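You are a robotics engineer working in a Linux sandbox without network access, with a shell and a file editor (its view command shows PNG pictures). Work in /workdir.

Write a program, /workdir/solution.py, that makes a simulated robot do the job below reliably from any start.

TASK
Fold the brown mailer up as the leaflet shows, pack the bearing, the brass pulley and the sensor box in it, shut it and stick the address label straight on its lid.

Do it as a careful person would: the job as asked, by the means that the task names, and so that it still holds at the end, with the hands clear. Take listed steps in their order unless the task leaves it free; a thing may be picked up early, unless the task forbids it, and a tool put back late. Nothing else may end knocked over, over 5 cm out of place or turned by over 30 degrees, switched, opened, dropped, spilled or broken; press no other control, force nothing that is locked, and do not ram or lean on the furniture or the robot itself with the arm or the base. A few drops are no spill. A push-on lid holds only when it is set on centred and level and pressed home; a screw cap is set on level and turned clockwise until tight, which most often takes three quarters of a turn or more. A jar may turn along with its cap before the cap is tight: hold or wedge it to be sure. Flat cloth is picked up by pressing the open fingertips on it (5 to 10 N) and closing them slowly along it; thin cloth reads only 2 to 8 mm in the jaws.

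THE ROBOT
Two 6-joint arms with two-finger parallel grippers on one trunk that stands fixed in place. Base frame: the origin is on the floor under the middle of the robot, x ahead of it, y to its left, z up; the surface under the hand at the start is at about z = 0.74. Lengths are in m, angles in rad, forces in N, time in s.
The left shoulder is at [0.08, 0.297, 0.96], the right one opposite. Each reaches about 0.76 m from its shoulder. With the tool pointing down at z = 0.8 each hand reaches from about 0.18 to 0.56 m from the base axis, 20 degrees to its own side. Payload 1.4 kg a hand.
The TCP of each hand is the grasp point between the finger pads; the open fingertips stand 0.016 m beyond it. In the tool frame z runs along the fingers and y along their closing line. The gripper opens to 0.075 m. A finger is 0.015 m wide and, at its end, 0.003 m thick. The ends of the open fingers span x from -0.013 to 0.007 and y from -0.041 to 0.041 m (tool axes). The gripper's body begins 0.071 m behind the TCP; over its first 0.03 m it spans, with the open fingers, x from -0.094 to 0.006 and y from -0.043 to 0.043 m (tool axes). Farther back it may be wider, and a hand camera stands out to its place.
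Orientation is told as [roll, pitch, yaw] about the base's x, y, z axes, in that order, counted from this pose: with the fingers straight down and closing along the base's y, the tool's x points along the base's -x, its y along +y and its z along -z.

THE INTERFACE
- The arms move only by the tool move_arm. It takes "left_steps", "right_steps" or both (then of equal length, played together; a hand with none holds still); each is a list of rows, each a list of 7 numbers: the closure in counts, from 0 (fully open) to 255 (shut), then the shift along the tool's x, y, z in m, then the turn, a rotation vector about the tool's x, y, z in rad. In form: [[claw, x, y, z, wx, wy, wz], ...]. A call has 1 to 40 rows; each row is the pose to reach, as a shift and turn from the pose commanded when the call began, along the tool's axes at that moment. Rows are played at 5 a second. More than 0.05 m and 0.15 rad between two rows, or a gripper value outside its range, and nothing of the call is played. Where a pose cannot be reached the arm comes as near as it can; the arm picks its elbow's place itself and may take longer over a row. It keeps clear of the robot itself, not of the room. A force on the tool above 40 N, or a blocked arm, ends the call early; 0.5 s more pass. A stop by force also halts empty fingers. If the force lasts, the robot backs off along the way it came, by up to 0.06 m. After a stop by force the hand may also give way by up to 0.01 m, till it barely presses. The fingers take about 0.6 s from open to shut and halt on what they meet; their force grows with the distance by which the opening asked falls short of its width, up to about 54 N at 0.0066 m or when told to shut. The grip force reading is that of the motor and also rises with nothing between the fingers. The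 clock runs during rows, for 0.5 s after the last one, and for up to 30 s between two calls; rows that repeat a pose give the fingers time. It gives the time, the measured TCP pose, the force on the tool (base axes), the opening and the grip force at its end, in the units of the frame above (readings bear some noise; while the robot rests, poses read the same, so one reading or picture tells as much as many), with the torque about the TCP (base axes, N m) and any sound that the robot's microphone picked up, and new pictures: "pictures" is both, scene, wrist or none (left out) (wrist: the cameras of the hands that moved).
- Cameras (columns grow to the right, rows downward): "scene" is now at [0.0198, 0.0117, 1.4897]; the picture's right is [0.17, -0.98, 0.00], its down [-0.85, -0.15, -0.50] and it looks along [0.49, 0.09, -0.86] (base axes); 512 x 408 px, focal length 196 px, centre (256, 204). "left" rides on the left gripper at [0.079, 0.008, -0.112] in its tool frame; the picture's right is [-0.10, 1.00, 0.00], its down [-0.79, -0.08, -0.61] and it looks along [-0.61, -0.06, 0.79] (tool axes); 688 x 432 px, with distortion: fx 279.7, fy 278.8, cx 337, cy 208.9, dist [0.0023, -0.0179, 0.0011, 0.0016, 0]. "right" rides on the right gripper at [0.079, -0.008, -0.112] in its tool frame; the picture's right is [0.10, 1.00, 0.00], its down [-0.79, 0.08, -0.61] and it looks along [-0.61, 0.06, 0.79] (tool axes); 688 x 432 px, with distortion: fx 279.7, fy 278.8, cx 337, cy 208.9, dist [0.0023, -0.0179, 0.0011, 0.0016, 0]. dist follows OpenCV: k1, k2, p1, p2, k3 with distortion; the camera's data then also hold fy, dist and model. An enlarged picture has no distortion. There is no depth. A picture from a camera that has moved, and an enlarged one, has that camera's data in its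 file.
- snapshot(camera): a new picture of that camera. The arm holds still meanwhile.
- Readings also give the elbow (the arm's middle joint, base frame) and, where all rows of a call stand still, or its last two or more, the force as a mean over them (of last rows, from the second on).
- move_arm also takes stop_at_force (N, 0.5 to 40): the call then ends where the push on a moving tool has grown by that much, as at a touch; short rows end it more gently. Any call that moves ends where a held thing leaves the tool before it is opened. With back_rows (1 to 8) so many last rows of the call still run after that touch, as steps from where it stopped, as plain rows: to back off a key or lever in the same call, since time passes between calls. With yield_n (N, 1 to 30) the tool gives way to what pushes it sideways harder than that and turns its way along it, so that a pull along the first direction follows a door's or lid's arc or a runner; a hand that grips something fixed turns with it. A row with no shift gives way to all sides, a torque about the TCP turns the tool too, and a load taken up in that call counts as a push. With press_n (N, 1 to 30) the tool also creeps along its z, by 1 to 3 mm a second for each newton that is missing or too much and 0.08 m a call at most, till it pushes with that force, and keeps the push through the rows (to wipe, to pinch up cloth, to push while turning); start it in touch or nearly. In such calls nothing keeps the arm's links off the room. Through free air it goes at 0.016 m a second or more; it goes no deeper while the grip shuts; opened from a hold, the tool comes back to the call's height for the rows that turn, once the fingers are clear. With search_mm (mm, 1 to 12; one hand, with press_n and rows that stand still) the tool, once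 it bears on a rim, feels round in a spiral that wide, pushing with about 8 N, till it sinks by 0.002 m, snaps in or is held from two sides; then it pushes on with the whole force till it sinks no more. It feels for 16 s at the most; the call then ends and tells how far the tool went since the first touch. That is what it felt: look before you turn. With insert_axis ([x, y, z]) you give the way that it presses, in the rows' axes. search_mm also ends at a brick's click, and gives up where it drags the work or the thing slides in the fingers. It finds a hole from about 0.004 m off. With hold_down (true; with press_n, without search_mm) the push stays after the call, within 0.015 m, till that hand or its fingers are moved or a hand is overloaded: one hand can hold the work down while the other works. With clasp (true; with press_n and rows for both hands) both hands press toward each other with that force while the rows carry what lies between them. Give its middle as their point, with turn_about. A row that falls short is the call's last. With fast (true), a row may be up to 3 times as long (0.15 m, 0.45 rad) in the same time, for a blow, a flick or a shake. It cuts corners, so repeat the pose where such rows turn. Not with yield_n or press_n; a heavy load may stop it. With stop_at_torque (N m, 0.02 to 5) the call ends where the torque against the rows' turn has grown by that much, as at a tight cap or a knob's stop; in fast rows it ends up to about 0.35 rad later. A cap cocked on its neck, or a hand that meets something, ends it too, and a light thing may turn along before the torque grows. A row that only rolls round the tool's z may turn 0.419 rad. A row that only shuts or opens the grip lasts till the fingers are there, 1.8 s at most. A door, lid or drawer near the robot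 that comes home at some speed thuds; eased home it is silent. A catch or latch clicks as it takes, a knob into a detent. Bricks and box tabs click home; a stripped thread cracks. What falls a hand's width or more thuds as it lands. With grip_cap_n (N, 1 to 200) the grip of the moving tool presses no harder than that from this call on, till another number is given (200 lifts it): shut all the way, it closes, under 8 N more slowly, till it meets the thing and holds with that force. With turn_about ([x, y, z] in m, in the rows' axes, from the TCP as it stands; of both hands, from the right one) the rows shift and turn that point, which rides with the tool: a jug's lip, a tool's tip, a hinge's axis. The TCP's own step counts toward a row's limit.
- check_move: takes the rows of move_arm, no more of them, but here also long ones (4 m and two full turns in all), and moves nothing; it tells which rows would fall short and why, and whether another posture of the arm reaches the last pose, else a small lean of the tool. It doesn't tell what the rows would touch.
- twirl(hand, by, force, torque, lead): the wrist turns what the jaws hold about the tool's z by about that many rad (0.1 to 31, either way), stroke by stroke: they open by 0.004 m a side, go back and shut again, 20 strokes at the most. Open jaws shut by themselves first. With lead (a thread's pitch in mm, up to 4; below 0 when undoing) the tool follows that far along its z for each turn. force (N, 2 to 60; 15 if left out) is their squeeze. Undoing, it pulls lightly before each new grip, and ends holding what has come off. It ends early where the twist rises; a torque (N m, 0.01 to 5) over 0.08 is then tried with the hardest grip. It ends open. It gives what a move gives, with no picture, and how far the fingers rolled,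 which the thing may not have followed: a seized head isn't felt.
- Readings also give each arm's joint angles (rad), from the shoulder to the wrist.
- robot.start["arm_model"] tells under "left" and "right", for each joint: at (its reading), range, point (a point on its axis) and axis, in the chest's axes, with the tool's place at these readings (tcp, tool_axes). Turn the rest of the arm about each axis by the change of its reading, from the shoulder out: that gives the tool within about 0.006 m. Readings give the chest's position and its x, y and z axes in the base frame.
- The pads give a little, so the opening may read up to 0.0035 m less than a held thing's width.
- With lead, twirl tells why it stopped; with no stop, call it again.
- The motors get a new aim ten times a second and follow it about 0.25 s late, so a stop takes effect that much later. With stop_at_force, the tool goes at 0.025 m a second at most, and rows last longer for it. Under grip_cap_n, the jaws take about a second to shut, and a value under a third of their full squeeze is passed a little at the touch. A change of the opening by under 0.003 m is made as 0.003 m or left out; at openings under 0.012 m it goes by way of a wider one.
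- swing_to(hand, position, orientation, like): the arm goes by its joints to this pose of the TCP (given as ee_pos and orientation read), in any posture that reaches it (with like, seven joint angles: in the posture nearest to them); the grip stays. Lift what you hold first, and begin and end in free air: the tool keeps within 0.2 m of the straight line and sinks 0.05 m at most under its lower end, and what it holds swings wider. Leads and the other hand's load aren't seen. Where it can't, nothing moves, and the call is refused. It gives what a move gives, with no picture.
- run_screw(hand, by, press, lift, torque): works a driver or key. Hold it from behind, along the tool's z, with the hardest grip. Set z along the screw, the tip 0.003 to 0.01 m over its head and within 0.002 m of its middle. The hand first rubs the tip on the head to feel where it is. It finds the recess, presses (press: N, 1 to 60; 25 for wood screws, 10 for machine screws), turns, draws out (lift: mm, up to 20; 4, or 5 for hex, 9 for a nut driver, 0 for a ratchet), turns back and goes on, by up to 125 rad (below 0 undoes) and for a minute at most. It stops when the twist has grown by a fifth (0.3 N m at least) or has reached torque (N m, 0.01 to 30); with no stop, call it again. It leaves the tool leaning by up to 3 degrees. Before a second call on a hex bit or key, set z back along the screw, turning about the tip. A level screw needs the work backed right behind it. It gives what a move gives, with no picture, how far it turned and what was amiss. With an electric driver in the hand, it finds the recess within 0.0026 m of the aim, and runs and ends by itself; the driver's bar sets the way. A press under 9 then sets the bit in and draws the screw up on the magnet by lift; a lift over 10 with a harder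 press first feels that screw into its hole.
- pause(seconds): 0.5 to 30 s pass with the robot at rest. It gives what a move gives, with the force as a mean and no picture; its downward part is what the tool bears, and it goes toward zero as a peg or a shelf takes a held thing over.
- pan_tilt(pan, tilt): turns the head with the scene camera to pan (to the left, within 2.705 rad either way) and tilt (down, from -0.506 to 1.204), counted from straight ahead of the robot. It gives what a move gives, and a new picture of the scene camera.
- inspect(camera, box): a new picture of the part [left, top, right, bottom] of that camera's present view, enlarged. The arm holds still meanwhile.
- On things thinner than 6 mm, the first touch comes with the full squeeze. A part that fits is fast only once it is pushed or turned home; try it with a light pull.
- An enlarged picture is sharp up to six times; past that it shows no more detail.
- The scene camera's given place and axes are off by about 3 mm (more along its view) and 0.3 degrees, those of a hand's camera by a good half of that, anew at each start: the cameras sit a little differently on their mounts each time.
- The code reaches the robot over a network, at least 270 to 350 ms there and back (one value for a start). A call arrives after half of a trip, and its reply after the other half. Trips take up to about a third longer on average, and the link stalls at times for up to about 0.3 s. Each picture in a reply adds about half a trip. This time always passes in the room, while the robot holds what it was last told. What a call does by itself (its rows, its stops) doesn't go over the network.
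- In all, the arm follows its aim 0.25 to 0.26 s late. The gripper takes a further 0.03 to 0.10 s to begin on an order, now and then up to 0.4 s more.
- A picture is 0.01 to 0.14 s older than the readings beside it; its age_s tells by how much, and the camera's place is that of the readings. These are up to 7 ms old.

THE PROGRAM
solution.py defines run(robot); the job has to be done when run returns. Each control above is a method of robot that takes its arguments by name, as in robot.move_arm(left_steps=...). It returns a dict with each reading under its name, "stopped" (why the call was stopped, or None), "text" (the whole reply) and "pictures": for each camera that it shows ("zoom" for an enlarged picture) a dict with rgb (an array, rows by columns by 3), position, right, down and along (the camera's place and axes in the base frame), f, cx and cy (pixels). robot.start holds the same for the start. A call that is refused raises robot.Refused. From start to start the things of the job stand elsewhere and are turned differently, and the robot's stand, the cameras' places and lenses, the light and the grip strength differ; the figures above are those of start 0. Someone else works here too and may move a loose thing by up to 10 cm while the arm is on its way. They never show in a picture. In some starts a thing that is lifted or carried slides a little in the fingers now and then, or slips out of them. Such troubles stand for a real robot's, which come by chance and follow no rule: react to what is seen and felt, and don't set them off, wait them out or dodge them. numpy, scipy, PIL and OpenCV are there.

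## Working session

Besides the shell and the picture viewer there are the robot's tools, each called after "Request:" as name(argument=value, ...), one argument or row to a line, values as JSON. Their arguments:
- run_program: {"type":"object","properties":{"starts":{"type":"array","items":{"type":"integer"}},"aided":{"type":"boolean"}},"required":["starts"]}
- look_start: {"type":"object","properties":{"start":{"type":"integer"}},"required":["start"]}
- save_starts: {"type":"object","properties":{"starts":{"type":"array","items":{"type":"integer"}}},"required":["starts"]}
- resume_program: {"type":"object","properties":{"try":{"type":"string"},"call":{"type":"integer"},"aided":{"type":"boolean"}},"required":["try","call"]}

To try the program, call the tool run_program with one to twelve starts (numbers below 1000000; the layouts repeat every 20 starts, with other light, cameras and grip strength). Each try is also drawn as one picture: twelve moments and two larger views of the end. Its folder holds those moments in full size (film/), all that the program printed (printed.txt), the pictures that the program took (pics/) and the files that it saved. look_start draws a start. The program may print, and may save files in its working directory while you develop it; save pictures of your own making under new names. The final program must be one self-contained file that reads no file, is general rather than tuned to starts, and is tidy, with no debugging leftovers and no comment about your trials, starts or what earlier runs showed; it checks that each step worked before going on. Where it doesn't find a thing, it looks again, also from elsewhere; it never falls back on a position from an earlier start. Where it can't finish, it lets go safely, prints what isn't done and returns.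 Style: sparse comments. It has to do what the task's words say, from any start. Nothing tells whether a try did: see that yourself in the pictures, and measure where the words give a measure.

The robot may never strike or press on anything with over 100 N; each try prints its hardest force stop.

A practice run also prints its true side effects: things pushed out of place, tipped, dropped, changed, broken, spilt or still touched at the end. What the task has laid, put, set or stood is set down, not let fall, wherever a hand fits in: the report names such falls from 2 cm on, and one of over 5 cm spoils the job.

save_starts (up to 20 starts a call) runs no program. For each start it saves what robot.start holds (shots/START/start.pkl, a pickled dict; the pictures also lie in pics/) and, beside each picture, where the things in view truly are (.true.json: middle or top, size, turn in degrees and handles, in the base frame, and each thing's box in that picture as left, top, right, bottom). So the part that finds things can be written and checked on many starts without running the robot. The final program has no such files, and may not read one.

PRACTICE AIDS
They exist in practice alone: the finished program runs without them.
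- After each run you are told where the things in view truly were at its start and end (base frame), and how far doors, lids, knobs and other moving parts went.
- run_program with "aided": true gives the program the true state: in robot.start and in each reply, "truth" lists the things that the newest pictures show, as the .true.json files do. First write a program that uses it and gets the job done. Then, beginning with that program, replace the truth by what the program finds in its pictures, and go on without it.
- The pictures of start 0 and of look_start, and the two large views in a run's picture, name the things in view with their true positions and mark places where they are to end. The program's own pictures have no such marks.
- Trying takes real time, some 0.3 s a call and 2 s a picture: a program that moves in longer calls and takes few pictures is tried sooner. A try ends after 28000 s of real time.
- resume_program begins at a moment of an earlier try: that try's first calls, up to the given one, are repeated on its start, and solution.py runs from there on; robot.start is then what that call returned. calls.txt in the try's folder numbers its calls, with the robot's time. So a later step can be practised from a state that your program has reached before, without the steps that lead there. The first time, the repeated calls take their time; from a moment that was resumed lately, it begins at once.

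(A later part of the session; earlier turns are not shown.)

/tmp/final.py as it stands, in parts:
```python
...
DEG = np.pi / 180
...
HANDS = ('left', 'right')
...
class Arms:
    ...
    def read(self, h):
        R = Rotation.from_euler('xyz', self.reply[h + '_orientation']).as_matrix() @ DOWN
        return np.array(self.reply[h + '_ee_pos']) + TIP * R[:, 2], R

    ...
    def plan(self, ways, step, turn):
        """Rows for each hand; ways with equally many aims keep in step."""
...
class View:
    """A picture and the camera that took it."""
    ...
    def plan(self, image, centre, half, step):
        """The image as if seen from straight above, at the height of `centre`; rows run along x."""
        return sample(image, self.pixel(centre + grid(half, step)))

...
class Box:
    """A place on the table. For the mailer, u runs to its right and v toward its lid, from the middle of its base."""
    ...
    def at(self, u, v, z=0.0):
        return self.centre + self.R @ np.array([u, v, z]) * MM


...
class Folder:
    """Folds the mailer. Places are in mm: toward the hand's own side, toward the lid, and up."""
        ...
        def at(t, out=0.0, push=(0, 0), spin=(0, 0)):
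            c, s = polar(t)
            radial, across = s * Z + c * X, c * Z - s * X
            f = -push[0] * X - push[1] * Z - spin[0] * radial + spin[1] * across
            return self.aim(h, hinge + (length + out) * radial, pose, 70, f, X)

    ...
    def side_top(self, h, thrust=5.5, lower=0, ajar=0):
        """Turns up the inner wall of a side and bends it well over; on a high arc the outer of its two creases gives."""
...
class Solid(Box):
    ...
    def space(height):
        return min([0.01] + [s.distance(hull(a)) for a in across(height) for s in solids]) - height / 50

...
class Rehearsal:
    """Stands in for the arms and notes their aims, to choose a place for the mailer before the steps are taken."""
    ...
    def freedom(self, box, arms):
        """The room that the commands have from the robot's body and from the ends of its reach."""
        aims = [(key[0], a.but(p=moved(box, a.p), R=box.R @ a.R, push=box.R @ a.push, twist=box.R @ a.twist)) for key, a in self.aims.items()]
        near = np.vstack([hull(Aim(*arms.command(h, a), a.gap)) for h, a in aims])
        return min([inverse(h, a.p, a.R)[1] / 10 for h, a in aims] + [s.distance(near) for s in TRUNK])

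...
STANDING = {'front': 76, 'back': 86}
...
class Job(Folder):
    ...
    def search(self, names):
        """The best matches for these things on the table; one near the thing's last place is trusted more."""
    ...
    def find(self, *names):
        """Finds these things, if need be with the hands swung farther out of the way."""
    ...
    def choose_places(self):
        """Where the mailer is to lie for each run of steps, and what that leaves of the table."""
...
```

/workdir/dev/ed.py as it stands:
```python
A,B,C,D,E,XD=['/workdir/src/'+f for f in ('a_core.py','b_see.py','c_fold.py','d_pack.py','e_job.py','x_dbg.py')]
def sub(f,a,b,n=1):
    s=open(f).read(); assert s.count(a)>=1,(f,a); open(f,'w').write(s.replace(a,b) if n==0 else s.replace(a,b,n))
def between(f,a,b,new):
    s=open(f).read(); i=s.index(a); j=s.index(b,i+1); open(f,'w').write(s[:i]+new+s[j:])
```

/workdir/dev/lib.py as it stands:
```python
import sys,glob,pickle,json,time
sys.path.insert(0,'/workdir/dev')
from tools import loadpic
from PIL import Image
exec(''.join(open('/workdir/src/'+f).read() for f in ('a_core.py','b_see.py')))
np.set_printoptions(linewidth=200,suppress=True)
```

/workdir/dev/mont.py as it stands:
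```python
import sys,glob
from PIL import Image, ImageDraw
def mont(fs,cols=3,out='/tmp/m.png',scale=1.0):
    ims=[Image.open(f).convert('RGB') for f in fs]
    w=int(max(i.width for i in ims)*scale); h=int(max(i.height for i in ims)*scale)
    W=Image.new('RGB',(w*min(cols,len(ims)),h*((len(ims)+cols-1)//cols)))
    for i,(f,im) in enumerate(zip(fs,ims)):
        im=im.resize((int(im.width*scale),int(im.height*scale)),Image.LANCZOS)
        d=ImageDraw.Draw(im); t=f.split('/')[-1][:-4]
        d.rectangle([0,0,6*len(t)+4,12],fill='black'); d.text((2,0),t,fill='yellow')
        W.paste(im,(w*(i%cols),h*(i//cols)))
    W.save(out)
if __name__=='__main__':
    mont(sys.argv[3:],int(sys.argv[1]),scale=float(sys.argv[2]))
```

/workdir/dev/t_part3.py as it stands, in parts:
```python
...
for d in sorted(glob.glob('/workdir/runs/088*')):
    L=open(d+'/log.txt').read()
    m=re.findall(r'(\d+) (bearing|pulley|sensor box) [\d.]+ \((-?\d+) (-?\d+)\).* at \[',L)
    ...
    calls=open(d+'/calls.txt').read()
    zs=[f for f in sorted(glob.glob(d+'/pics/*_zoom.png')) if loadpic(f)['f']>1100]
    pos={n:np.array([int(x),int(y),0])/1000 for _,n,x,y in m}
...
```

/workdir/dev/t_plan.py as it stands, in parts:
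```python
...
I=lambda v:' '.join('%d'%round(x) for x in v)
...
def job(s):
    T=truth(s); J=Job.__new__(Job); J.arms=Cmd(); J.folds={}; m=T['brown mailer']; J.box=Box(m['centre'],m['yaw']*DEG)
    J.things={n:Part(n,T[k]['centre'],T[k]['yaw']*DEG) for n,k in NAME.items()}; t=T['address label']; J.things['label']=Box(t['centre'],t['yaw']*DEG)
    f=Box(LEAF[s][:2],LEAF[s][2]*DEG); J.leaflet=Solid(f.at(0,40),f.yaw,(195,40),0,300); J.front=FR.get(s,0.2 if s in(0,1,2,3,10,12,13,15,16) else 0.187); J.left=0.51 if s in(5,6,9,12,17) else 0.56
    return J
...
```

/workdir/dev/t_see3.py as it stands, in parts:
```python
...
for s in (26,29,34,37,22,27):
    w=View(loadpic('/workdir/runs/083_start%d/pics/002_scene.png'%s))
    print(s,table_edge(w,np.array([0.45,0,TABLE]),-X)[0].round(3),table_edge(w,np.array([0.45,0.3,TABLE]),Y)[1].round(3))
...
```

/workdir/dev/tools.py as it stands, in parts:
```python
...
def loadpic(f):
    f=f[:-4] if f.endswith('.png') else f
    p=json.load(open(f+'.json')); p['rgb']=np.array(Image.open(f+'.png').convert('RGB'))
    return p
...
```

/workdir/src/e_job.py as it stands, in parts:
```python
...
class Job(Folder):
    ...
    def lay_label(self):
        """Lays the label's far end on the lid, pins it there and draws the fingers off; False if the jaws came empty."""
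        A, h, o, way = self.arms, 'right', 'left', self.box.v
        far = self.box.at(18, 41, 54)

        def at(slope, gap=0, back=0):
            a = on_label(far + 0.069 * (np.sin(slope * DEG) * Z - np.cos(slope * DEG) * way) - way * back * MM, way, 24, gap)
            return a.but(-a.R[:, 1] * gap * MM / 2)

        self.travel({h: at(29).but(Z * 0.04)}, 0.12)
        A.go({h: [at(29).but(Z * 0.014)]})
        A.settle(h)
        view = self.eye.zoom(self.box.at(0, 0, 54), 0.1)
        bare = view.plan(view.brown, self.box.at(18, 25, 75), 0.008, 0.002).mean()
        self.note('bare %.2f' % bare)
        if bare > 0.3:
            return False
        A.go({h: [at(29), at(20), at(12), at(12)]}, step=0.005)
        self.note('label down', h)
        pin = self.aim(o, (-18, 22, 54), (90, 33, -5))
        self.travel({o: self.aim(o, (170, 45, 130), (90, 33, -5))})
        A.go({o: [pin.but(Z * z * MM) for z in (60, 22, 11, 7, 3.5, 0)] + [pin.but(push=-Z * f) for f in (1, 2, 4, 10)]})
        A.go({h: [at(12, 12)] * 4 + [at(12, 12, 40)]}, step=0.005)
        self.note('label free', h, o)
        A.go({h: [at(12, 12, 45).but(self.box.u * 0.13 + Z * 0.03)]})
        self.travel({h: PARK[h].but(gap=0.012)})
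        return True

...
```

```bash
cd /workdir; sed -n '/== cal2/,/== front/p' runs/094_start140/log.txt | grep look | cut -c1-150; cat > dev/t_bare.py <<'E'
from lib import *
import re
out=[]
for d in sorted(glob.glob('/workdir/runs/09[24]_*')):
    L=open(d+'/log.txt').read()
    m=re.search(r'look \((\d+) (-?\d+) (-?\d+)\)[^\n]*\n *\d+ label ',L[L.find('== shut'):]) if '== shut' in L else None
    if not m: continue
    box=Box((int(m[1])/1e3,int(m[2])/1e3),int(m[3])*DEG)
    fs=sorted(glob.glob(d+'/pics/*_zoom.png'))
    card=np.percentile(View(loadpic(d+'/pics/002_scene.png')).warmth,99.3)
    f=[f for f in fs if loadpic(f)['f']>1100][-2]
    v=View(loadpic(f),card)
    print(d[-8:],re.search(r'bare \S+',L)[0],'card %.2f'%card,['%.2f'%v.plan(v.warmth,box.at(*p),0.008,0.002).mean() for p in ((18,25,75),(18,10,80),(-45,20,54))], '%.2f'%np.percentile(v.plan(v.warmth,box.at(18,25,75),0.008,0.002),25)); out.append(f)
print(' '.join(out[:8]),file=open('/tmp/l','w'))
E
cd dev; python3 t_bare.py; python3 mont.py 4 0.8 $(cat /tmp/l)
```

```text
 57 look (351 63 -87) seen 0.92 err(5 -2 0.1) front=0 right front ear=0 | 
 65 look (352 64 -87) seen 0.76 err(6 -2 0.1) front=24 right front ear=26 | fw=27 rfe=26
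 72 look (356 66 -86) seen 0.90 err(6 -2 0.1) front=66 right front ear=-1 | rfe=6
start112 bare -0.07: card 0.18 ['0.02', '0.00', '0.20'] -0.00
start115 bare 0.12: card 0.17 ['0.04', '-0.00', '0.20'] -0.00
start118 bare 0.19: card 0.14 ['0.02', '-0.01', '0.16'] -0.02
start131 bare -0.15: card 0.15 ['-0.02', '-0.01', '0.13'] -0.02
start132 bare 0.13: card 0.14 ['0.01', '-0.01', '0.15'] -0.03
start133 bare 0.15: card 0.13 ['0.01', '-0.00', '0.16'] -0.02
start135 bare -0.14: card 0.14 ['-0.03', '-0.02', '0.08'] -0.03
start137 bare -0.10: card 0.16 ['0.01', '-0.00', '0.16'] -0.01
start138 bare -0.02: card 0.17 ['0.00', '-0.01', '0.17'] -0.01
start140 bare -0.13: card 0.14 ['-0.02', '-0.03', '0.05'] -0.02
start141 bare -0.14: card 0.13 ['-0.03', '-0.03', '0.06'] -0.04
start144 bare -0.07: card 0.15 ['0.00', '-0.02', '0.18'] -0.02
start146 bare 0.13: card 0.10 ['-0.02', '-0.07', '0.14'] -0.07
```

View /tmp/m.png

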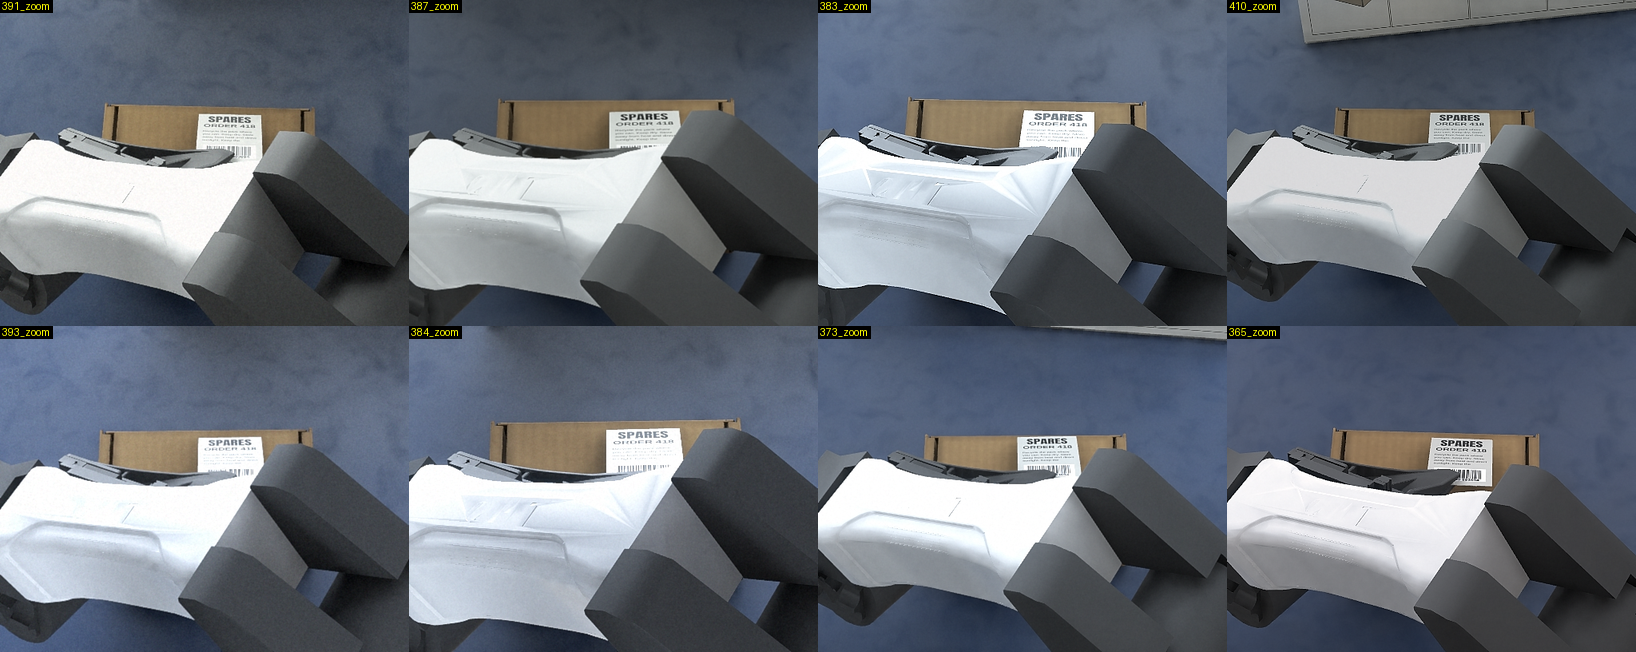

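```bash
cd /workdir; cat > /tmp/e3.py <<'E'
exec(open('/workdir/dev/ed.py').read())
sub(E, "bare = view.plan(view.brown, self.box.at(18, 25, 75), 0.008, 0.002).mean()", "bare = np.percentile(view.plan(view.brown, self.box.at(18, 24, 75), 0.008, 0.002), 25)")
sub(E, "if bare > 0.3:", "if bare > 0.6:")
E
python3 /tmp/e3.py; cat /tmp/smoke.txt | tail -3; cd dev; python3 - <<'E'
from t_plan import *
for s in (1,):
    J=job(s); J.slack=0; J.choose_places(); print({k:I([*b.centre[:2]*1000,b.yaw/DEG]) for k,b in J.places.items()},I([1000*x for x in J.space.values()]))
    for h in HANDS:
      for aj in (10,25,45):
        R=Rehearsal(STANDING,0.085,(lambda f,h:f.side_top(h,6.5,3,aj),h)); print(h,aj,R.freedom(J.places[h],J.arms))
      R=Rehearsal(STANDING,0.085,(Folder.side_down,h)); print(h,R.freedom(J.places[h],J.arms))
E
cd ..; ./mk label
```

```text
1928 lines
calls 345 t 59
{'walls': '350 30 -90', 'right': '395 50 -90', 'left': '405 -10 -90', 'lid': '410 15 -90'} 18 18 18
left 10 0.07928225410262138
left 25 0.0819172292551182
left 45 0.08218645325884696
left 0.08229496461900658
right 10 0.07232771108713285
right 25 0.07232771108713285
right 45 0.07232771108713285
right 0.07346054847566588
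```

Request:
run_program(
  starts=[149,169,166,159,163,142,145,147,148,150,154,156],
  aided=true,
)

```text
start 149: the program ran to its end; ended at 605 s after 206 calls; force stops 0; side effects: none; picture: runs/095_start149/film.png
truly, at the start (base frame, m): brown mailer middle [0.269, -0.191, 0.741], turned -70.0 degrees; bearing middle [0.401, 0.04, 0.749], turned -127.0 degrees; brown mailer inside top [0.273, -0.19, 0.743], turned -70.0 degrees; brass pulley middle [0.376, 0.17, 0.753], turned -142.0 degrees; sensor box middle [0.233, 0.256, 0.753], turned -110.0 degrees; address label middle [0.443, -0.44, 0.815], turned -113.0 degrees; brown mailer back wall middle [0.343, -0.164, 0.741], turned to -0.0 degrees (shut 90.0, open 0.0); brown mailer front wall middle [0.196, -0.218, 0.741], turned to 0.0 degrees (shut 90.0, open 0.0); brown mailer left outer wall middle [0.23, -0.083, 0.741], turned to -0.0 degrees (shut 90.0, open 0.0); brown mailer right outer wall middle [0.309, -0.299, 0.741], turned to -0.0 degrees (shut 90.0, open 0.0); brown mailer left back ear middle [0.304, -0.064, 0.741], turned to 0.0 degrees (shut 90.0, open 0.0); brown mailer right back ear middle [0.378, -0.265, 0.741], turned to 0.0 degrees (shut 90.0, open 0.0); brown mailer left front ear middle [0.16, -0.117, 0.741], turned to -0.0 degrees (shut 90.0, open 0.0); brown mailer right front ear middle [0.234, -0.318, 0.741], turned to -0.0 degrees (shut 90.0, open 0.0); brown mailer left wall top middle [0.219, -0.055, 0.741], turned to -0.0 degrees (shut 90.0, open 0.0); brown mailer right wall top middle [0.319, -0.327, 0.741], turned to -0.0 degrees (shut 90.0, open 0.0)
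truly, at the end (base frame, m): brown mailer middle [0.396, 0.003, 0.741], turned -89.0 degrees; brown mailer inside top [0.4, 0.003, 0.743], turned -89.0 degrees; brass pulley middle [0.437, 0.349, 0.753], turned -143.0 degrees; sensor box middle [0.233, 0.256, 0.753], turned -110.0 degrees; address label middle [0.443, -0.44, 0.815], turned -113.0 degrees; label feeder middle [0.484, -0.457, 0.777], turned -113.0 degrees; brown mailer left inner wall middle [0.392, 0.154, 0.774], turned to 2.5 degrees (shut 90.0, open 0.0); brown mailer left wall top middle [0.392, 0.146, 0.747], turned to 69.0 degrees (shut 90.0, open 0.0)
truly, parts that move: brown mailer back wall turns from 90 (shut) to 0 (open) degrees: -0 at the start, -0 to 147.9 on the way, 89.1 at the end; brown mailer front wall turns from 90 (shut) to 0 (open) degrees: 0 at the start, 0 to 138.1 on the way, 88.5 at the end; brown mailer left outer wall turns from 90 (shut) to 0 (open) degrees: -0 at the start, -0.1 to 7.9 on the way, 2 at the end; brown mailer right outer wall turns from 90 (shut) to 0 (open) degrees: -0 at the start, -0 to 90.5 on the way, 89.5 at the end; brown mailer left back ear turns from 90 (shut) to 0 (open) degrees: 0 at the start, -22.9 to 172 on the way, 89.5 at the end; brown mailer right back ear turns from 90 (shut) to 0 (open) degrees: 0 at the start, -22.9 to 161.7 on the way, 89.4 at the end; brown mailer left front ear turns from 90 (shut) to 0 (open) degrees: -0 at the start, -3.1 to 172 on the way, 72.6 at the end; brown mailer right front ear turns from 90 (shut) to 0 (open) degrees: -0 at the start, -5.9 to 167.6 on the way, 89.4 at the end

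start 169: the program ran to its end; ended at 737 s after 303 calls; force stops 0; side effects: none; picture: runs/095_start169/film.png
truly, at the start (base frame, m): brown mailer middle [0.269, -0.191, 0.741], turned -70.0 degrees; bearing middle [0.401, 0.04, 0.749], turned -127.0 degrees; brown mailer inside top [0.273, -0.19, 0.743], turned -70.0 degrees; brass pulley middle [0.376, 0.17, 0.753], turned -142.0 degrees; sensor box middle [0.233, 0.256, 0.753], turned -110.0 degrees; address label middle [0.443, -0.44, 0.815], turned -113.0 degrees; brown mailer right outer wall middle [0.309, -0.299, 0.741], turned to -0.0 degrees (shut 90.0, open 0.0); brown mailer right back ear middle [0.378, -0.265, 0.741], turned to 0.0 degrees (shut 90.0, open 0.0); brown mailer right wall top middle [0.319, -0.327, 0.741], turned to -0.0 degrees (shut 90.0, open 0.0); brown mailer back wall middle [0.343, -0.164, 0.741], turned to -0.0 degrees (shut 90.0, open 0.0); brown mailer right front ear middle [0.234, -0.318, 0.741], turned to -0.0 degrees (shut 90.0, open 0.0); brown mailer right inner wall middle [0.329, -0.354, 0.741], turned to -0.0 degrees (shut 90.0, open 0.0); brown mailer front wall middle [0.196, -0.218, 0.741], turned to 0.0 degrees (shut 90.0, open 0.0); brown mailer right lid wing middle [0.448, -0.228, 0.741], turned to 0.0 degrees (shut 90.0, open 0.0); brown mailer lid middle [0.414, -0.138, 0.741], turned to -0.0 degrees (shut 90.0, open 0.0); brown mailer left outer wall middle [0.23, -0.083, 0.741], turned to -0.0 degrees (shut 90.0, open 0.0)
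truly, at the end (base frame, m): brown mailer middle [0.41, 0.005, 0.741], turned -88.0 degrees; bearing middle [0.434, -0.036, 0.752], turned -98.0 degrees; brown mailer inside top [0.414, 0.005, 0.743], turned -88.0 degrees; brass pulley middle [0.39, -0.03, 0.756], turned -140.0 degrees; sensor box middle [0.233, 0.256, 0.753], turned -110.0 degrees; address label middle [0.443, -0.44, 0.815], turned -113.0 degrees; label feeder middle [0.484, -0.457, 0.777], turned -113.0 degrees
truly, parts that move: brown mailer right outer wall turns from 90 (shut) to 0 (open) degrees: -0 at the start, -0.2 to 90.5 on the way, 89.5 at the end; brown mailer right back ear turns from 90 (shut) to 0 (open) degrees: 0 at the start, -12.5 to 163.4 on the way, 89.4 at the end; brown mailer right wall top turns from 90 (shut) to 0 (open) degrees: -0 at the start, -0 to 127.2 on the way, 90 at the end; brown mailer back wall turns from 90 (shut) to 0 (open) degrees: -0 at the start, -0 to 146.5 on the way, 89.3 at the end; brown mailer right front ear turns from 90 (shut) to 0 (open) degrees: -0 at the start, -6.4 to 165.9 on the way, 89.4 at the end; brown mailer right inner wall turns from 90 (shut) to 0 (open) degrees: -0 at the start, -0 to 117.4 on the way, 89.2 at the end; brown mailer front wall turns from 90 (shut) to 0 (open) degrees: 0 at the start, 0 to 138 on the way, 89.4 at the end; brown mailer right lid wing turns from 90 (shut) to 0 (open) degrees: 0 at the start, -25 to 47.2 on the way, 2.5 at the end

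start 166: the program ran to its end; ended at 1037 s after 398 calls; force stops 2, the hardest at 40 N; side effects: none; picture: runs/095_start166/film.png
truly, at the start (base frame, m): brown mailer middle [0.325, -0.153, 0.741], turned -30.0 degrees; bearing middle [0.208, 0.188, 0.749], turned -131.0 degrees; brown mailer inside top [0.327, -0.15, 0.743], turned -30.0 degrees; brass pulley middle [0.488, 0.132, 0.753], turned 132.0 degrees; sensor box middle [0.344, 0.209, 0.753], turned -94.0 degrees; address label middle [0.289, -0.435, 0.815], turned -121.0 degrees; brown mailer left lid wing middle [0.32, 0.029, 0.741], turned to 0.0 degrees (shut 90.0, open 0.0); brown mailer left back ear middle [0.271, -0.033, 0.741], turned to 0.0 degrees (shut 90.0, open 0.0); brown mailer front wall middle [0.286, -0.221, 0.741], turned to 0.0 degrees (shut 90.0, open 0.0); brown mailer right front ear middle [0.379, -0.274, 0.741], turned to -0.0 degrees (shut 90.0, open 0.0); brown mailer right outer wall middle [0.424, -0.212, 0.741], turned to -0.0 degrees (shut 90.0, open 0.0); brown mailer left inner wall middle [0.175, -0.066, 0.741], turned to -0.0 degrees (shut 90.0, open 0.0); brown mailer left wall top middle [0.2, -0.08, 0.741], turned to -0.0 degrees (shut 90.0, open 0.0); brown mailer lid middle [0.403, -0.02, 0.741], turned to -0.0 degrees (shut 90.0, open 0.0); brown mailer left outer wall middle [0.226, -0.095, 0.741], turned to -0.0 degrees (shut 90.0, open 0.0); brown mailer tuck flap middle [0.44, 0.043, 0.741], turned to -0.0 degrees (shut 90.0, open 0.0)
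truly, at the end (base frame, m): brown mailer middle [0.447, 0.016, 0.741], turned -92.0 degrees; sensor box middle [0.448, 0.044, 0.756], turned 177.0 degrees; address label middle [0.447, -0.005, 0.794], turned -92.0 degrees; label feeder middle [0.327, -0.457, 0.777], turned -121.0 degrees
truly, parts that move: brown mailer left lid wing turns from 90 (shut) to 0 (open) degrees: 0 at the start, -1.3 to 172 on the way, 103.3 at the end; brown mailer left back ear turns from 90 (shut) to 0 (open) degrees: 0 at the start, -19.5 to 170 on the way, 89.5 at the end; brown mailer front wall turns from 90 (shut) to 0 (open) degrees: 0 at the start, 0 to 137.4 on the way, 89.3 at the end; brown mailer right front ear turns from 90 (shut) to 0 (open) degrees: -0 at the start, -3.9 to 168.6 on the way, 89.4 at the end; brown mailer right outer wall turns from 90 (shut) to 0 (open) degrees: -0 at the start, -0 to 90.5 on the way, 89.5 at the end; brown mailer left inner wall turns from 90 (shut) to 0 (open) degrees: -0 at the start, -0 to 102.3 on the way, 98.1 at the end; brown mailer left wall top turns from 90 (shut) to 0 (open) degrees: -0 at the start, -0 to 99.7 on the way, 81 at the end; brown mailer lid turns from 90 (shut) to 0 (open) degrees: -0 at the start, -4 to 91.5 on the way, 91.4 at the end

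start 159: the program ran to its end; ended at 877 s after 327 calls; force stops 0; side effects: none; picture: runs/095_start159/film.png
truly, at the start (base frame, m): brown mailer middle [0.434, -0.057, 0.741], turned -99.0 degrees; bearing middle [0.551, 0.275, 0.749], turned 12.0 degrees; brown mailer inside top [0.438, -0.057, 0.743], turned -99.0 degrees; brass pulley middle [0.432, 0.259, 0.753], turned -34.0 degrees; sensor box middle [0.557, 0.128, 0.753], turned 171.0 degrees; address label middle [0.53, -0.34, 0.815], turned -106.0 degrees; brown mailer left inner wall middle [0.462, 0.115, 0.741], turned to -0.0 degrees (shut 90.0, open 0.0); brown mailer right front ear middle [0.342, -0.151, 0.741], turned to -0.0 degrees (shut 90.0, open 0.0); brown mailer left wall top middle [0.457, 0.086, 0.741], turned to -0.0 degrees (shut 90.0, open 0.0); brown mailer left front ear middle [0.376, 0.061, 0.741], turned to -0.0 degrees (shut 90.0, open 0.0); brown mailer front wall middle [0.358, -0.044, 0.741], turned to 0.0 degrees (shut 90.0, open 0.0); brown mailer left outer wall middle [0.453, 0.057, 0.741], turned to -0.0 degrees (shut 90.0, open 0.0); brown mailer right outer wall middle [0.416, -0.17, 0.741], turned to -0.0 degrees (shut 90.0, open 0.0); brown mailer right wall top middle [0.411, -0.2, 0.741], turned to -0.0 degrees (shut 90.0, open 0.0); brown mailer right inner wall middle [0.407, -0.228, 0.741], turned to -0.0 degrees (shut 90.0, open 0.0); brown mailer left back ear middle [0.527, 0.037, 0.741], turned to 0.0 degrees (shut 90.0, open 0.0)
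truly, at the end (base frame, m): brown mailer middle [0.447, 0.02, 0.741], turned -90.0 degrees; sensor box middle [0.445, 0.048, 0.756], turned 179.0 degrees; address label middle [0.449, 0.0, 0.794], turned -93.0 degrees; label feeder middle [0.572, -0.352, 0.777], turned -106.0 degrees
truly, parts that move: brown mailer left inner wall turns from 90 (shut) to 0 (open) degrees: -0 at the start, -0 to 104.1 on the way, 84.8 at the end; brown mailer right front ear turns from 90 (shut) to 0 (open) degrees: -0 at the start, -4 to 166.8 on the way, 89.4 at the end; brown mailer left wall top turns from 90 (shut) to 0 (open) degrees: -0 at the start, -0 to 123.8 on the way, 94.4 at the end; brown mailer left front ear turns from 90 (shut) to 0 (open) degrees: -0 at the start, -4.1 to 171.3 on the way, 89.4 at the end; brown mailer front wall turns from 90 (shut) to 0 (open) degrees: 0 at the start, 0 to 138.7 on the way, 89.3 at the end; brown mailer left outer wall turns from 90 (shut) to 0 (open) degrees: -0 at the start, -0.1 to 90.6 on the way, 89.5 at the end; brown mailer right outer wall turns from 90 (shut) to 0 (open) degrees: -0 at the start, -0 to 90.5 on the way, 89.5 at the end; brown mailer right wall top turns from 90 (shut) to 0 (open) degrees: -0 at the start, -0 to 130.4 on the way, 87.5 at the end

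start 163: the program ran to its end; ended at 840 s after 321 calls; force stops 0; side effects: none; picture: runs/095_start163/film.png
truly, at the start (base frame, m): brown mailer middle [0.346, 0.071, 0.741], turned -114.0 degrees; bearing middle [0.548, 0.307, 0.749], turned -101.0 degrees; brown mailer inside top [0.35, 0.07, 0.743], turned -114.0 degrees; brass pulley middle [0.403, 0.308, 0.753], turned -56.0 degrees; sensor box middle [0.528, 0.426, 0.753], turned 89.0 degrees; address label middle [0.527, -0.27, 0.815], turned -124.0 degrees; brown mailer right outer wall middle [0.299, -0.034, 0.741], turned to -0.0 degrees (shut 90.0, open 0.0); brown mailer right wall top middle [0.287, -0.061, 0.741], turned to -0.0 degrees (shut 90.0, open 0.0); brown mailer right inner wall middle [0.275, -0.087, 0.741], turned to -0.0 degrees (shut 90.0, open 0.0); brown mailer right front ear middle [0.232, 0.005, 0.741], turned to -0.0 degrees (shut 90.0, open 0.0); brown mailer right back ear middle [0.372, -0.058, 0.741], turned to 0.0 degrees (shut 90.0, open 0.0); brown mailer front wall middle [0.275, 0.103, 0.741], turned to 0.0 degrees (shut 90.0, open 0.0); brown mailer back wall middle [0.418, 0.039, 0.741], turned to -0.0 degrees (shut 90.0, open 0.0); brown mailer right lid wing middle [0.449, -0.08, 0.741], turned to 0.0 degrees (shut 90.0, open 0.0); brown mailer left front ear middle [0.32, 0.2, 0.741], turned to -0.0 degrees (shut 90.0, open 0.0); brown mailer lid middle [0.487, 0.008, 0.741], turned to -0.0 degrees (shut 90.0, open 0.0)
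truly, at the end (base frame, m): brown mailer middle [0.445, 0.017, 0.741], turned -90.0 degrees; sensor box middle [0.439, 0.043, 0.756], turned 0.0 degrees; address label middle [0.446, -0.007, 0.794], turned -92.0 degrees; label feeder middle [0.563, -0.295, 0.777], turned -124.0 degrees
truly, parts that move: brown mailer right outer wall turns from 90 (shut) to 0 (open) degrees: -0 at the start, -0 to 90.5 on the way, 89.5 at the end; brown mailer right wall top turns from 90 (shut) to 0 (open) degrees: -0 at the start, -0 to 122.9 on the way, 90.3 at the end; brown mailer right inner wall turns from 90 (shut) to 0 (open) degrees: -0 at the start, -0.1 to 99.2 on the way, 88.9 at the end; brown mailer right front ear turns from 90 (shut) to 0 (open) degrees: -0 at the start, -3 to 171.2 on the way, 89.4 at the end; brown mailer right back ear turns from 90 (shut) to 0 (open) degrees: 0 at the start, -23.9 to 164.4 on the way, 89.4 at the end; brown mailer front wall turns from 90 (shut) to 0 (open) degrees: 0 at the start, 0 to 137 on the way, 89.3 at the end; brown mailer back wall turns from 90 (shut) to 0 (open) degrees: -0 at the start, -0 to 148.1 on the way, 91.2 at the end; brown mailer right lid wing turns from 90 (shut) to 0 (open) degrees: 0 at the start, -28.5 to 155.7 on the way, 88.8 at the end

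start 142: the program ran to its end; ended at 900 s after 335 calls; force stops 0; side effects: none; picture: runs/095_start142/film.png
truly, at the start (base frame, m): brown mailer middle [0.414, 0.084, 0.741], turned 118.0 degrees; bearing middle [0.618, 0.146, 0.749], turned 36.0 degrees; brown mailer inside top [0.41, 0.082, 0.743], turned 118.0 degrees; brass pulley middle [0.481, 0.24, 0.753], turned -58.0 degrees; sensor box middle [0.449, 0.342, 0.753], turned 84.0 degrees; address label middle [0.565, -0.356, 0.815], turned -106.0 degrees; brown mailer right inner wall middle [0.331, 0.237, 0.741], turned to 0.0 degrees (shut 90.0, open 0.0); brown mailer right wall top middle [0.345, 0.212, 0.741], turned to -0.0 degrees (shut 90.0, open 0.0); brown mailer right outer wall middle [0.359, 0.186, 0.741], turned to -0.0 degrees (shut 90.0, open 0.0); brown mailer right front ear middle [0.43, 0.215, 0.741], turned to -0.0 degrees (shut 90.0, open 0.0); brown mailer right back ear middle [0.295, 0.142, 0.741], turned to 0.0 degrees (shut 90.0, open 0.0); brown mailer left lid wing middle [0.323, -0.074, 0.741], turned to 0.0 degrees (shut 90.0, open 0.0); brown mailer tuck flap middle [0.214, -0.024, 0.741], turned to -0.0 degrees (shut 90.0, open 0.0); brown mailer lid middle [0.278, 0.011, 0.741], turned to -0.0 degrees (shut 90.0, open 0.0); brown mailer front wall middle [0.482, 0.121, 0.741], turned to 0.0 degrees (shut 90.0, open 0.0); brown mailer left back ear middle [0.398, -0.046, 0.741], turned to 0.0 degrees (shut 90.0, open 0.0)
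truly, at the end (base frame, m): brown mailer middle [0.443, 0.017, 0.741], turned -90.0 degrees; sensor box middle [0.441, 0.043, 0.756], turned 0.0 degrees; address label middle [0.442, -0.007, 0.794], turned -93.0 degrees; label feeder middle [0.608, -0.368, 0.777], turned -106.0 degrees
truly, parts that move: brown mailer right inner wall turns from 90 (shut) to 0 (open) degrees: 0 at the start, 0 to 107 on the way, 92.5 at the end; brown mailer right wall top turns from 90 (shut) to 0 (open) degrees: -0 at the start, -0 to 128.4 on the way, 86.7 at the end; brown mailer right outer wall turns from 90 (shut) to 0 (open) degrees: -0 at the start, -0 to 90.6 on the way, 89.5 at the end; brown mailer right front ear turns from 90 (shut) to 0 (open) degrees: -0 at the start, -4.7 to 170.2 on the way, 89.4 at the end; brown mailer right back ear turns from 90 (shut) to 0 (open) degrees: 0 at the start, -24.6 to 163.9 on the way, 89.4 at the end; brown mailer left lid wing turns from 90 (shut) to 0 (open) degrees: 0 at the start, -0.9 to 172 on the way, 103.3 at the end; brown mailer tuck flap turns from 90 (shut) to 0 (open) degrees: -0 at the start, -0.6 to 132.2 on the way, 88 at the end; brown mailer lid turns from 90 (shut) to 0 (open) degrees: -0 at the start, -4.2 to 91.5 on the way, 91.5 at the end

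start 145: the program ran to its end; ended at 875 s after 335 calls; force stops 0; side effects: none; picture: runs/095_start145/film.png
truly, at the start (base frame, m): brown mailer middle [0.458, -0.097, 0.741], turned -55.0 degrees; bearing middle [0.674, 0.143, 0.749], turned -14.0 degrees; brown mailer inside top [0.461, -0.095, 0.743], turned -55.0 degrees; brass pulley middle [0.557, 0.192, 0.753], turned 25.0 degrees; sensor box middle [0.469, 0.202, 0.753], turned -81.0 degrees; address label middle [0.599, -0.495, 0.815], turned -60.0 degrees; brown mailer front wall middle [0.394, -0.141, 0.741], turned to 0.0 degrees (shut 90.0, open 0.0); brown mailer left front ear middle [0.334, -0.052, 0.741], turned to -0.0 degrees (shut 90.0, open 0.0); brown mailer right front ear middle [0.456, -0.229, 0.741], turned to -0.0 degrees (shut 90.0, open 0.0); brown mailer left outer wall middle [0.392, -0.002, 0.741], turned to -0.0 degrees (shut 90.0, open 0.0); brown mailer left wall top middle [0.375, 0.022, 0.741], turned to -0.0 degrees (shut 90.0, open 0.0); brown mailer left inner wall middle [0.359, 0.046, 0.741], turned to -0.0 degrees (shut 90.0, open 0.0); brown mailer right outer wall middle [0.523, -0.191, 0.741], turned to -0.0 degrees (shut 90.0, open 0.0); brown mailer right wall top middle [0.54, -0.216, 0.741], turned to -0.0 degrees (shut 90.0, open 0.0); brown mailer back wall middle [0.522, -0.052, 0.741], turned to -0.0 degrees (shut 90.0, open 0.0); brown mailer left back ear middle [0.46, 0.035, 0.741], turned to 0.0 degrees (shut 90.0, open 0.0)
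truly, at the end (base frame, m): brown mailer middle [0.449, 0.021, 0.741], turned -90.0 degrees; sensor box middle [0.453, 0.047, 0.756], turned 0.0 degrees; address label middle [0.446, -0.001, 0.794], turned -89.0 degrees; label feeder middle [0.637, -0.473, 0.777], turned -60.0 degrees
truly, parts that move: brown mailer front wall turns from 90 (shut) to 0 (open) degrees: 0 at the start, 0 to 136.9 on the way, 89.3 at the end; brown mailer left front ear turns from 90 (shut) to 0 (open) degrees: -0 at the start, -1.4 to 168.8 on the way, 89.4 at the end; brown mailer right front ear turns from 90 (shut) to 0 (open) degrees: -0 at the start, -4 to 171.8 on the way, 89.4 at the end; brown mailer left outer wall turns from 90 (shut) to 0 (open) degrees: -0 at the start, -0.1 to 90.7 on the way, 89.5 at the end; brown mailer left wall top turns from 90 (shut) to 0 (open) degrees: -0 at the start, -0 to 99.5 on the way, 94.7 at the end; brown mailer left inner wall turns from 90 (shut) to 0 (open) degrees: -0 at the start, -0 to 103.7 on the way, 84.5 at the end; brown mailer right outer wall turns from 90 (shut) to 0 (open) degrees: -0 at the start, -0 to 90.6 on the way, 89.5 at the end; brown mailer right wall top turns from 90 (shut) to 0 (open) degrees: -0 at the start, -0 to 126.3 on the way, 91.2 at the end

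start 147: the program ran to its end; ended at 940 s after 360 calls; force stops 0; side effects: none; picture: runs/095_start147/film.png
truly, at the start (base frame, m): brown mailer middle [0.345, -0.092, 0.741], turned 57.0 degrees; bearing middle [0.296, 0.19, 0.749], turned 116.0 degrees; brown mailer inside top [0.342, -0.09, 0.743], turned 57.0 degrees; brass pulley middle [0.367, 0.323, 0.753], turned -43.0 degrees; sensor box middle [0.546, 0.284, 0.753], turned 143.0 degrees; address label middle [0.501, -0.348, 0.815], turned -125.0 degrees; brown mailer left outer wall middle [0.283, -0.189, 0.741], turned to -0.0 degrees (shut 90.0, open 0.0); brown mailer back wall middle [0.279, -0.05, 0.741], turned to -0.0 degrees (shut 90.0, open 0.0); brown mailer left back ear middle [0.223, -0.141, 0.741], turned to 0.0 degrees (shut 90.0, open 0.0); brown mailer left wall top middle [0.267, -0.214, 0.741], turned to -0.0 degrees (shut 90.0, open 0.0); brown mailer front wall middle [0.41, -0.134, 0.741], turned to 0.0 degrees (shut 90.0, open 0.0); brown mailer left front ear middle [0.352, -0.224, 0.741], turned to -0.0 degrees (shut 90.0, open 0.0); brown mailer right lid wing middle [0.266, 0.073, 0.741], turned to 0.0 degrees (shut 90.0, open 0.0); brown mailer left inner wall middle [0.251, -0.238, 0.741], turned to 0.0 degrees (shut 90.0, open 0.0); brown mailer lid middle [0.215, -0.009, 0.741], turned to -0.0 degrees (shut 90.0, open 0.0); brown mailer right back ear middle [0.338, 0.04, 0.741], turned to 0.0 degrees (shut 90.0, open 0.0)
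truly, at the end (base frame, m): brown mailer middle [0.451, 0.016, 0.741], turned -91.0 degrees; brown mailer inside top [0.455, 0.016, 0.743], turned -91.0 degrees; sensor box middle [0.452, 0.043, 0.756], turned 179.0 degrees; address label middle [0.451, -0.004, 0.794], turned -91.0 degrees; label feeder middle [0.537, -0.373, 0.777], turned -125.0 degrees
truly, parts that move: brown mailer left outer wall turns from 90 (shut) to 0 (open) degrees: -0 at the start, -0.1 to 90.6 on the way, 89.5 at the end; brown mailer back wall turns from 90 (shut) to 0 (open) degrees: -0 at the start, -0 to 147.2 on the way, 91.2 at the end; brown mailer left back ear turns from 90 (shut) to 0 (open) degrees: 0 at the start, -21.6 to 172 on the way, 89.5 at the end; brown mailer left wall top turns from 90 (shut) to 0 (open) degrees: -0 at the start, -0 to 99.7 on the way, 81.1 at the end; brown mailer front wall turns from 90 (shut) to 0 (open) degrees: 0 at the start, 0 to 137.4 on the way, 89.3 at the end; brown mailer left front ear turns from 90 (shut) to 0 (open) degrees: -0 at the start, -1.6 to 169.7 on the way, 89.4 at the end; brown mailer right lid wing turns from 90 (shut) to 0 (open) degrees: 0 at the start, -27.3 to 154.9 on the way, 88.8 at the end; brown mailer left inner wall turns from 90 (shut) to 0 (open) degrees: 0 at the start, 0 to 103 on the way, 98.1 at the end

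start 148: the program ran to its end; ended at 913 s after 360 calls; force stops 0; side effects: none; picture: runs/095_start148/film.png
truly, at the start (base frame, m): brown mailer middle [0.468, -0.035, 0.741], turned -59.0 degrees; bearing middle [0.593, 0.189, 0.749], turned -46.0 degrees; brown mailer inside top [0.471, -0.033, 0.743], turned -59.0 degrees; brass pulley middle [0.581, 0.311, 0.753], turned 48.0 degrees; sensor box middle [0.689, 0.276, 0.753], turned -101.0 degrees; address label middle [0.571, -0.355, 0.815], turned -59.0 degrees; brown mailer front wall middle [0.401, -0.074, 0.741], turned to 0.0 degrees (shut 90.0, open 0.0); brown mailer left front ear middle [0.347, 0.018, 0.741], turned to -0.0 degrees (shut 90.0, open 0.0); brown mailer right front ear middle [0.457, -0.166, 0.741], turned to -0.0 degrees (shut 90.0, open 0.0); brown mailer left outer wall middle [0.409, 0.064, 0.741], turned to -0.0 degrees (shut 90.0, open 0.0); brown mailer left wall top middle [0.394, 0.09, 0.741], turned to -0.0 degrees (shut 90.0, open 0.0); brown mailer right outer wall middle [0.527, -0.133, 0.741], turned to -0.0 degrees (shut 90.0, open 0.0); brown mailer left inner wall middle [0.379, 0.115, 0.741], turned to -0.0 degrees (shut 90.0, open 0.0); brown mailer right wall top middle [0.542, -0.159, 0.741], turned to -0.0 degrees (shut 90.0, open 0.0); brown mailer back wall middle [0.535, 0.006, 0.741], turned to -0.0 degrees (shut 90.0, open 0.0); brown mailer left back ear middle [0.479, 0.097, 0.741], turned to 0.0 degrees (shut 90.0, open 0.0)
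truly, at the end (base frame, m): brown mailer middle [0.444, 0.019, 0.741], turned -92.0 degrees; sensor box middle [0.446, 0.047, 0.756], turned 179.0 degrees; address label middle [0.432, 0.003, 0.793], turned -93.0 degrees
truly, parts that move: brown mailer front wall turns from 90 (shut) to 0 (open) degrees: 0 at the start, 0 to 136.9 on the way, 89.3 at the end; brown mailer left front ear turns from 90 (shut) to 0 (open) degrees: -0 at the start, -1.3 to 168.2 on the way, 89.4 at the end; brown mailer right front ear turns from 90 (shut) to 0 (open) degrees: -0 at the start, -6.5 to 172 on the way, 89.4 at the end; brown mailer left outer wall turns from 90 (shut) to 0 (open) degrees: -0 at the start, -0.2 to 90.6 on the way, 89.5 at the end; brown mailer left wall top turns from 90 (shut) to 0 (open) degrees: -0 at the start, -0.2 to 99.6 on the way, 80.6 at the end; brown mailer right outer wall turns from 90 (shut) to 0 (open) degrees: -0 at the start, -0 to 90.8 on the way, 89.5 at the end; brown mailer left inner wall turns from 90 (shut) to 0 (open) degrees: -0 at the start, -0 to 103.5 on the way, 98.5 at the end; brown mailer right wall top turns from 90 (shut) to 0 (open) degrees: -0 at the start, -0 to 122.4 on the way, 85.3 at the end

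start 150: the program ran to its end; ended at 50 s after 24 calls; force stops 0; side effects: none; picture: runs/095_start150/film.png
truly, at the start (base frame, m): brown mailer middle [0.374, 0.086, 0.741], turned 124.0 degrees; bearing middle [0.56, 0.428, 0.749], turned -11.0 degrees; brown mailer inside top [0.37, 0.084, 0.743], turned 124.0 degrees; brass pulley middle [0.284, 0.304, 0.753], turned 104.0 degrees; sensor box middle [0.511, 0.253, 0.753], turned -22.0 degrees; address label middle [0.566, -0.249, 0.815], turned -115.0 degrees; brown mailer lid middle [0.246, -0.001, 0.741], turned to -0.0 degrees (shut 90.0, open 0.0); brown mailer right front ear middle [0.376, 0.218, 0.741], turned to -0.0 degrees (shut 90.0, open 0.0); brown mailer left lid wing middle [0.3, -0.081, 0.741], turned to 0.0 degrees (shut 90.0, open 0.0); brown mailer right wall top middle [0.292, 0.206, 0.741], turned to 0.0 degrees (shut 90.0, open 0.0); brown mailer right inner wall middle [0.276, 0.23, 0.741], turned to 0.0 degrees (shut 90.0, open 0.0); brown mailer back wall middle [0.309, 0.042, 0.741], turned to -0.0 degrees (shut 90.0, open 0.0); brown mailer right outer wall middle [0.309, 0.181, 0.741], turned to -0.0 degrees (shut 90.0, open 0.0); brown mailer tuck flap middle [0.186, -0.042, 0.741], turned to -0.0 degrees (shut 90.0, open 0.0); brown mailer left back ear middle [0.371, -0.045, 0.741], turned to 0.0 degrees (shut 90.0, open 0.0); brown mailer right lid wing middle [0.191, 0.078, 0.741], turned to 0.0 degrees (shut 90.0, open 0.0)
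truly, at the end (base frame, m): brown mailer middle [0.374, 0.086, 0.741], turned 124.0 degrees; bearing middle [0.56, 0.428, 0.749], turned -11.0 degrees; brown mailer inside top [0.37, 0.084, 0.743], turned 124.0 degrees; brass pulley middle [0.284, 0.304, 0.753], turned 104.0 degrees; sensor box middle [0.511, 0.253, 0.753], turned -22.0 degrees; address label middle [0.566, -0.249, 0.815], turned -115.0 degrees; brown mailer right inner wall middle [0.276, 0.23, 0.741], turned to 0.0 degrees (shut 90.0, open 0.0); brown mailer right wall top middle [0.292, 0.206, 0.741], turned to 0.0 degrees (shut 90.0, open 0.0); brown mailer right front ear middle [0.376, 0.218, 0.741], turned to -0.0 degrees (shut 90.0, open 0.0); brown mailer right outer wall middle [0.309, 0.181, 0.741], turned to -0.0 degrees (shut 90.0, open 0.0)
truly, parts that move: brown mailer lid turns from 90 (shut) to 0 (open) degrees: -0 at the start, -0 to -0 on the way, -0 at the end; brown mailer right front ear turns from 90 (shut) to 0 (open) degrees: -0 at the start, -0 to -0 on the way, -0 at the end; brown mailer left lid wing turns from 90 (shut) to 0 (open) degrees: 0 at the start, 0 to 0 on the way, 0 at the end; brown mailer right wall top turns from 90 (shut) to 0 (open) degrees: 0 at the start, 0 to 0 on the way, 0 at the end; brown mailer right inner wall turns from 90 (shut) to 0 (open) degrees: 0 at the start, 0 to 0 on the way, 0 at the end; brown mailer back wall turns from 90 (shut) to 0 (open) degrees: -0 at the start, -0 to -0 on the way, -0 at the end; brown mailer right outer wall turns from 90 (shut) to 0 (open) degrees: -0 at the start, -0 to -0 on the way, -0 at the end; brown mailer tuck flap turns from 90 (shut) to 0 (open) degrees: -0 at the start, -0 to -0 on the way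, -0 at the end

start 154: the program ran to its end; ended at 893 s after 344 calls; force stops 0; side effects: none; picture: runs/095_start154/film.png
truly, at the start (base frame, m): brown mailer middle [0.405, 0.072, 0.741], turned -100.0 degrees; bearing middle [0.554, 0.196, 0.749], turned 71.0 degrees; brown mailer inside top [0.409, 0.071, 0.743], turned -100.0 degrees; brass pulley middle [0.652, 0.13, 0.753], turned -85.0 degrees; sensor box middle [0.675, 0.307, 0.753], turned -151.0 degrees; address label middle [0.631, -0.308, 0.815], turned -91.0 degrees; brown mailer right inner wall middle [0.374, -0.1, 0.741], turned to 0.0 degrees (shut 90.0, open 0.0); brown mailer right wall top middle [0.38, -0.071, 0.741], turned to -0.0 degrees (shut 90.0, open 0.0); brown mailer right front ear middle [0.311, -0.021, 0.741], turned to -0.0 degrees (shut 90.0, open 0.0); brown mailer right outer wall middle [0.385, -0.042, 0.741], turned to -0.0 degrees (shut 90.0, open 0.0); brown mailer right back ear middle [0.462, -0.048, 0.741], turned to 0.0 degrees (shut 90.0, open 0.0); brown mailer front wall middle [0.329, 0.085, 0.741], turned to 0.0 degrees (shut 90.0, open 0.0); brown mailer right lid wing middle [0.541, -0.05, 0.741], turned to 0.0 degrees (shut 90.0, open 0.0); brown mailer back wall middle [0.482, 0.058, 0.741], turned to -0.0 degrees (shut 90.0, open 0.0); brown mailer lid middle [0.557, 0.044, 0.741], turned to -0.0 degrees (shut 90.0, open 0.0); brown mailer left front ear middle [0.349, 0.191, 0.741], turned to -0.0 degrees (shut 90.0, open 0.0)
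truly, at the end (base frame, m): brown mailer middle [0.446, 0.021, 0.741], turned -90.0 degrees; sensor box middle [0.449, 0.049, 0.756], turned -179.0 degrees; address label middle [0.447, 0.0, 0.794], turned -92.0 degrees
truly, parts that move: brown mailer right inner wall turns from 90 (shut) to 0 (open) degrees: 0 at the start, 0 to 103.1 on the way, 89.7 at the end; brown mailer right wall top turns from 90 (shut) to 0 (open) degrees: -0 at the start, -0 to 137.7 on the way, 89.5 at the end; brown mailer right front ear turns from 90 (shut) to 0 (open) degrees: -0 at the start, -4.4 to 171.9 on the way, 89.4 at the end; brown mailer right outer wall turns from 90 (shut) to 0 (open) degrees: -0 at the start, -0 to 91.1 on the way, 89.5 at the end; brown mailer right back ear turns from 90 (shut) to 0 (open) degrees: 0 at the start, -20 to 164.4 on the way, 89.4 at the end; brown mailer front wall turns from 90 (shut) to 0 (open) degrees: 0 at the start, 0 to 137.7 on the way, 89.3 at the end; brown mailer right lid wing turns from 90 (shut) to 0 (open) degrees: 0 at the start, -28.2 to 159.1 on the way, 88.8 at the end; brown mailer back wall turns from 90 (shut) to 0 (open) degrees: -0 at the start, -0.1 to 146.4 on the way, 91.2 at the end

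start 156: the program ran to its end; ended at 883 s after 327 calls; force stops 0; side effects: none; picture: runs/095_start156/film.png
truly, at the start (base frame, m): brown mailer middle [0.447, 0.128, 0.741], turned 160.0 degrees; bearing middle [0.312, 0.413, 0.749], turned 55.0 degrees; brown mailer inside top [0.445, 0.124, 0.743], turned 160.0 degrees; brass pulley middle [0.397, 0.369, 0.753], turned -112.0 degrees; sensor box middle [0.495, 0.354, 0.753], turned -60.0 degrees; address label middle [0.407, -0.206, 0.815], turned -123.0 degrees; brown mailer right lid wing middle [0.303, 0.015, 0.741], turned to 0.0 degrees (shut 90.0, open 0.0); brown mailer right back ear middle [0.32, 0.093, 0.741], turned to 0.0 degrees (shut 90.0, open 0.0); brown mailer lid middle [0.393, -0.017, 0.741], turned to -0.0 degrees (shut 90.0, open 0.0); brown mailer tuck flap middle [0.368, -0.085, 0.741], turned to -0.0 degrees (shut 90.0, open 0.0); brown mailer back wall middle [0.42, 0.054, 0.741], turned to -0.0 degrees (shut 90.0, open 0.0); brown mailer right front ear middle [0.373, 0.237, 0.741], turned to -0.0 degrees (shut 90.0, open 0.0); brown mailer right outer wall middle [0.339, 0.167, 0.741], turned to -0.0 degrees (shut 90.0, open 0.0); brown mailer right wall top middle [0.311, 0.178, 0.741], turned to -0.0 degrees (shut 90.0, open 0.0); brown mailer right inner wall middle [0.284, 0.188, 0.741], turned to -0.0 degrees (shut 90.0, open 0.0); brown mailer left lid wing middle [0.483, -0.051, 0.741], turned to 0.0 degrees (shut 90.0, open 0.0)
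truly, at the end (base frame, m): brown mailer middle [0.441, 0.019, 0.741], turned -92.0 degrees; sensor box middle [0.441, 0.041, 0.756], turned -2.0 degrees; address label middle [0.442, -0.002, 0.794], turned -93.0 degrees; label feeder middle [0.444, -0.23, 0.777], turned -123.0 degrees
truly, parts that move: brown mailer right lid wing turns from 90 (shut) to 0 (open) degrees: 0 at the start, -27.6 to 158.3 on the way, 88.8 at the end; brown mailer right back ear turns from 90 (shut) to 0 (open) degrees: 0 at the start, -24.2 to 170.3 on the way, 89.4 at the end; brown mailer lid turns from 90 (shut) to 0 (open) degrees: -0 at the start, -3.5 to 91.5 on the way, 91.5 at the end; brown mailer tuck flap turns from 90 (shut) to 0 (open) degrees: -0 at the start, -0 to 123.5 on the way, 88 at the end; brown mailer back wall turns from 90 (shut) to 0 (open) degrees: -0 at the start, -0 to 148.2 on the way, 91.2 at the end; brown mailer right front ear turns from 90 (shut) to 0 (open) degrees: -0 at the start, -4.4 to 169.8 on the way, 89.4 at the end; brown mailer right outer wall turns from 90 (shut) to 0 (open) degrees: -0 at the start, -0 to 90.5 on the way, 89.5 at the end; brown mailer right wall top turns from 90 (shut) to 0 (open) degrees: -0 at the start, -0.7 to 128.7 on the way, 89.3 at the end
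```

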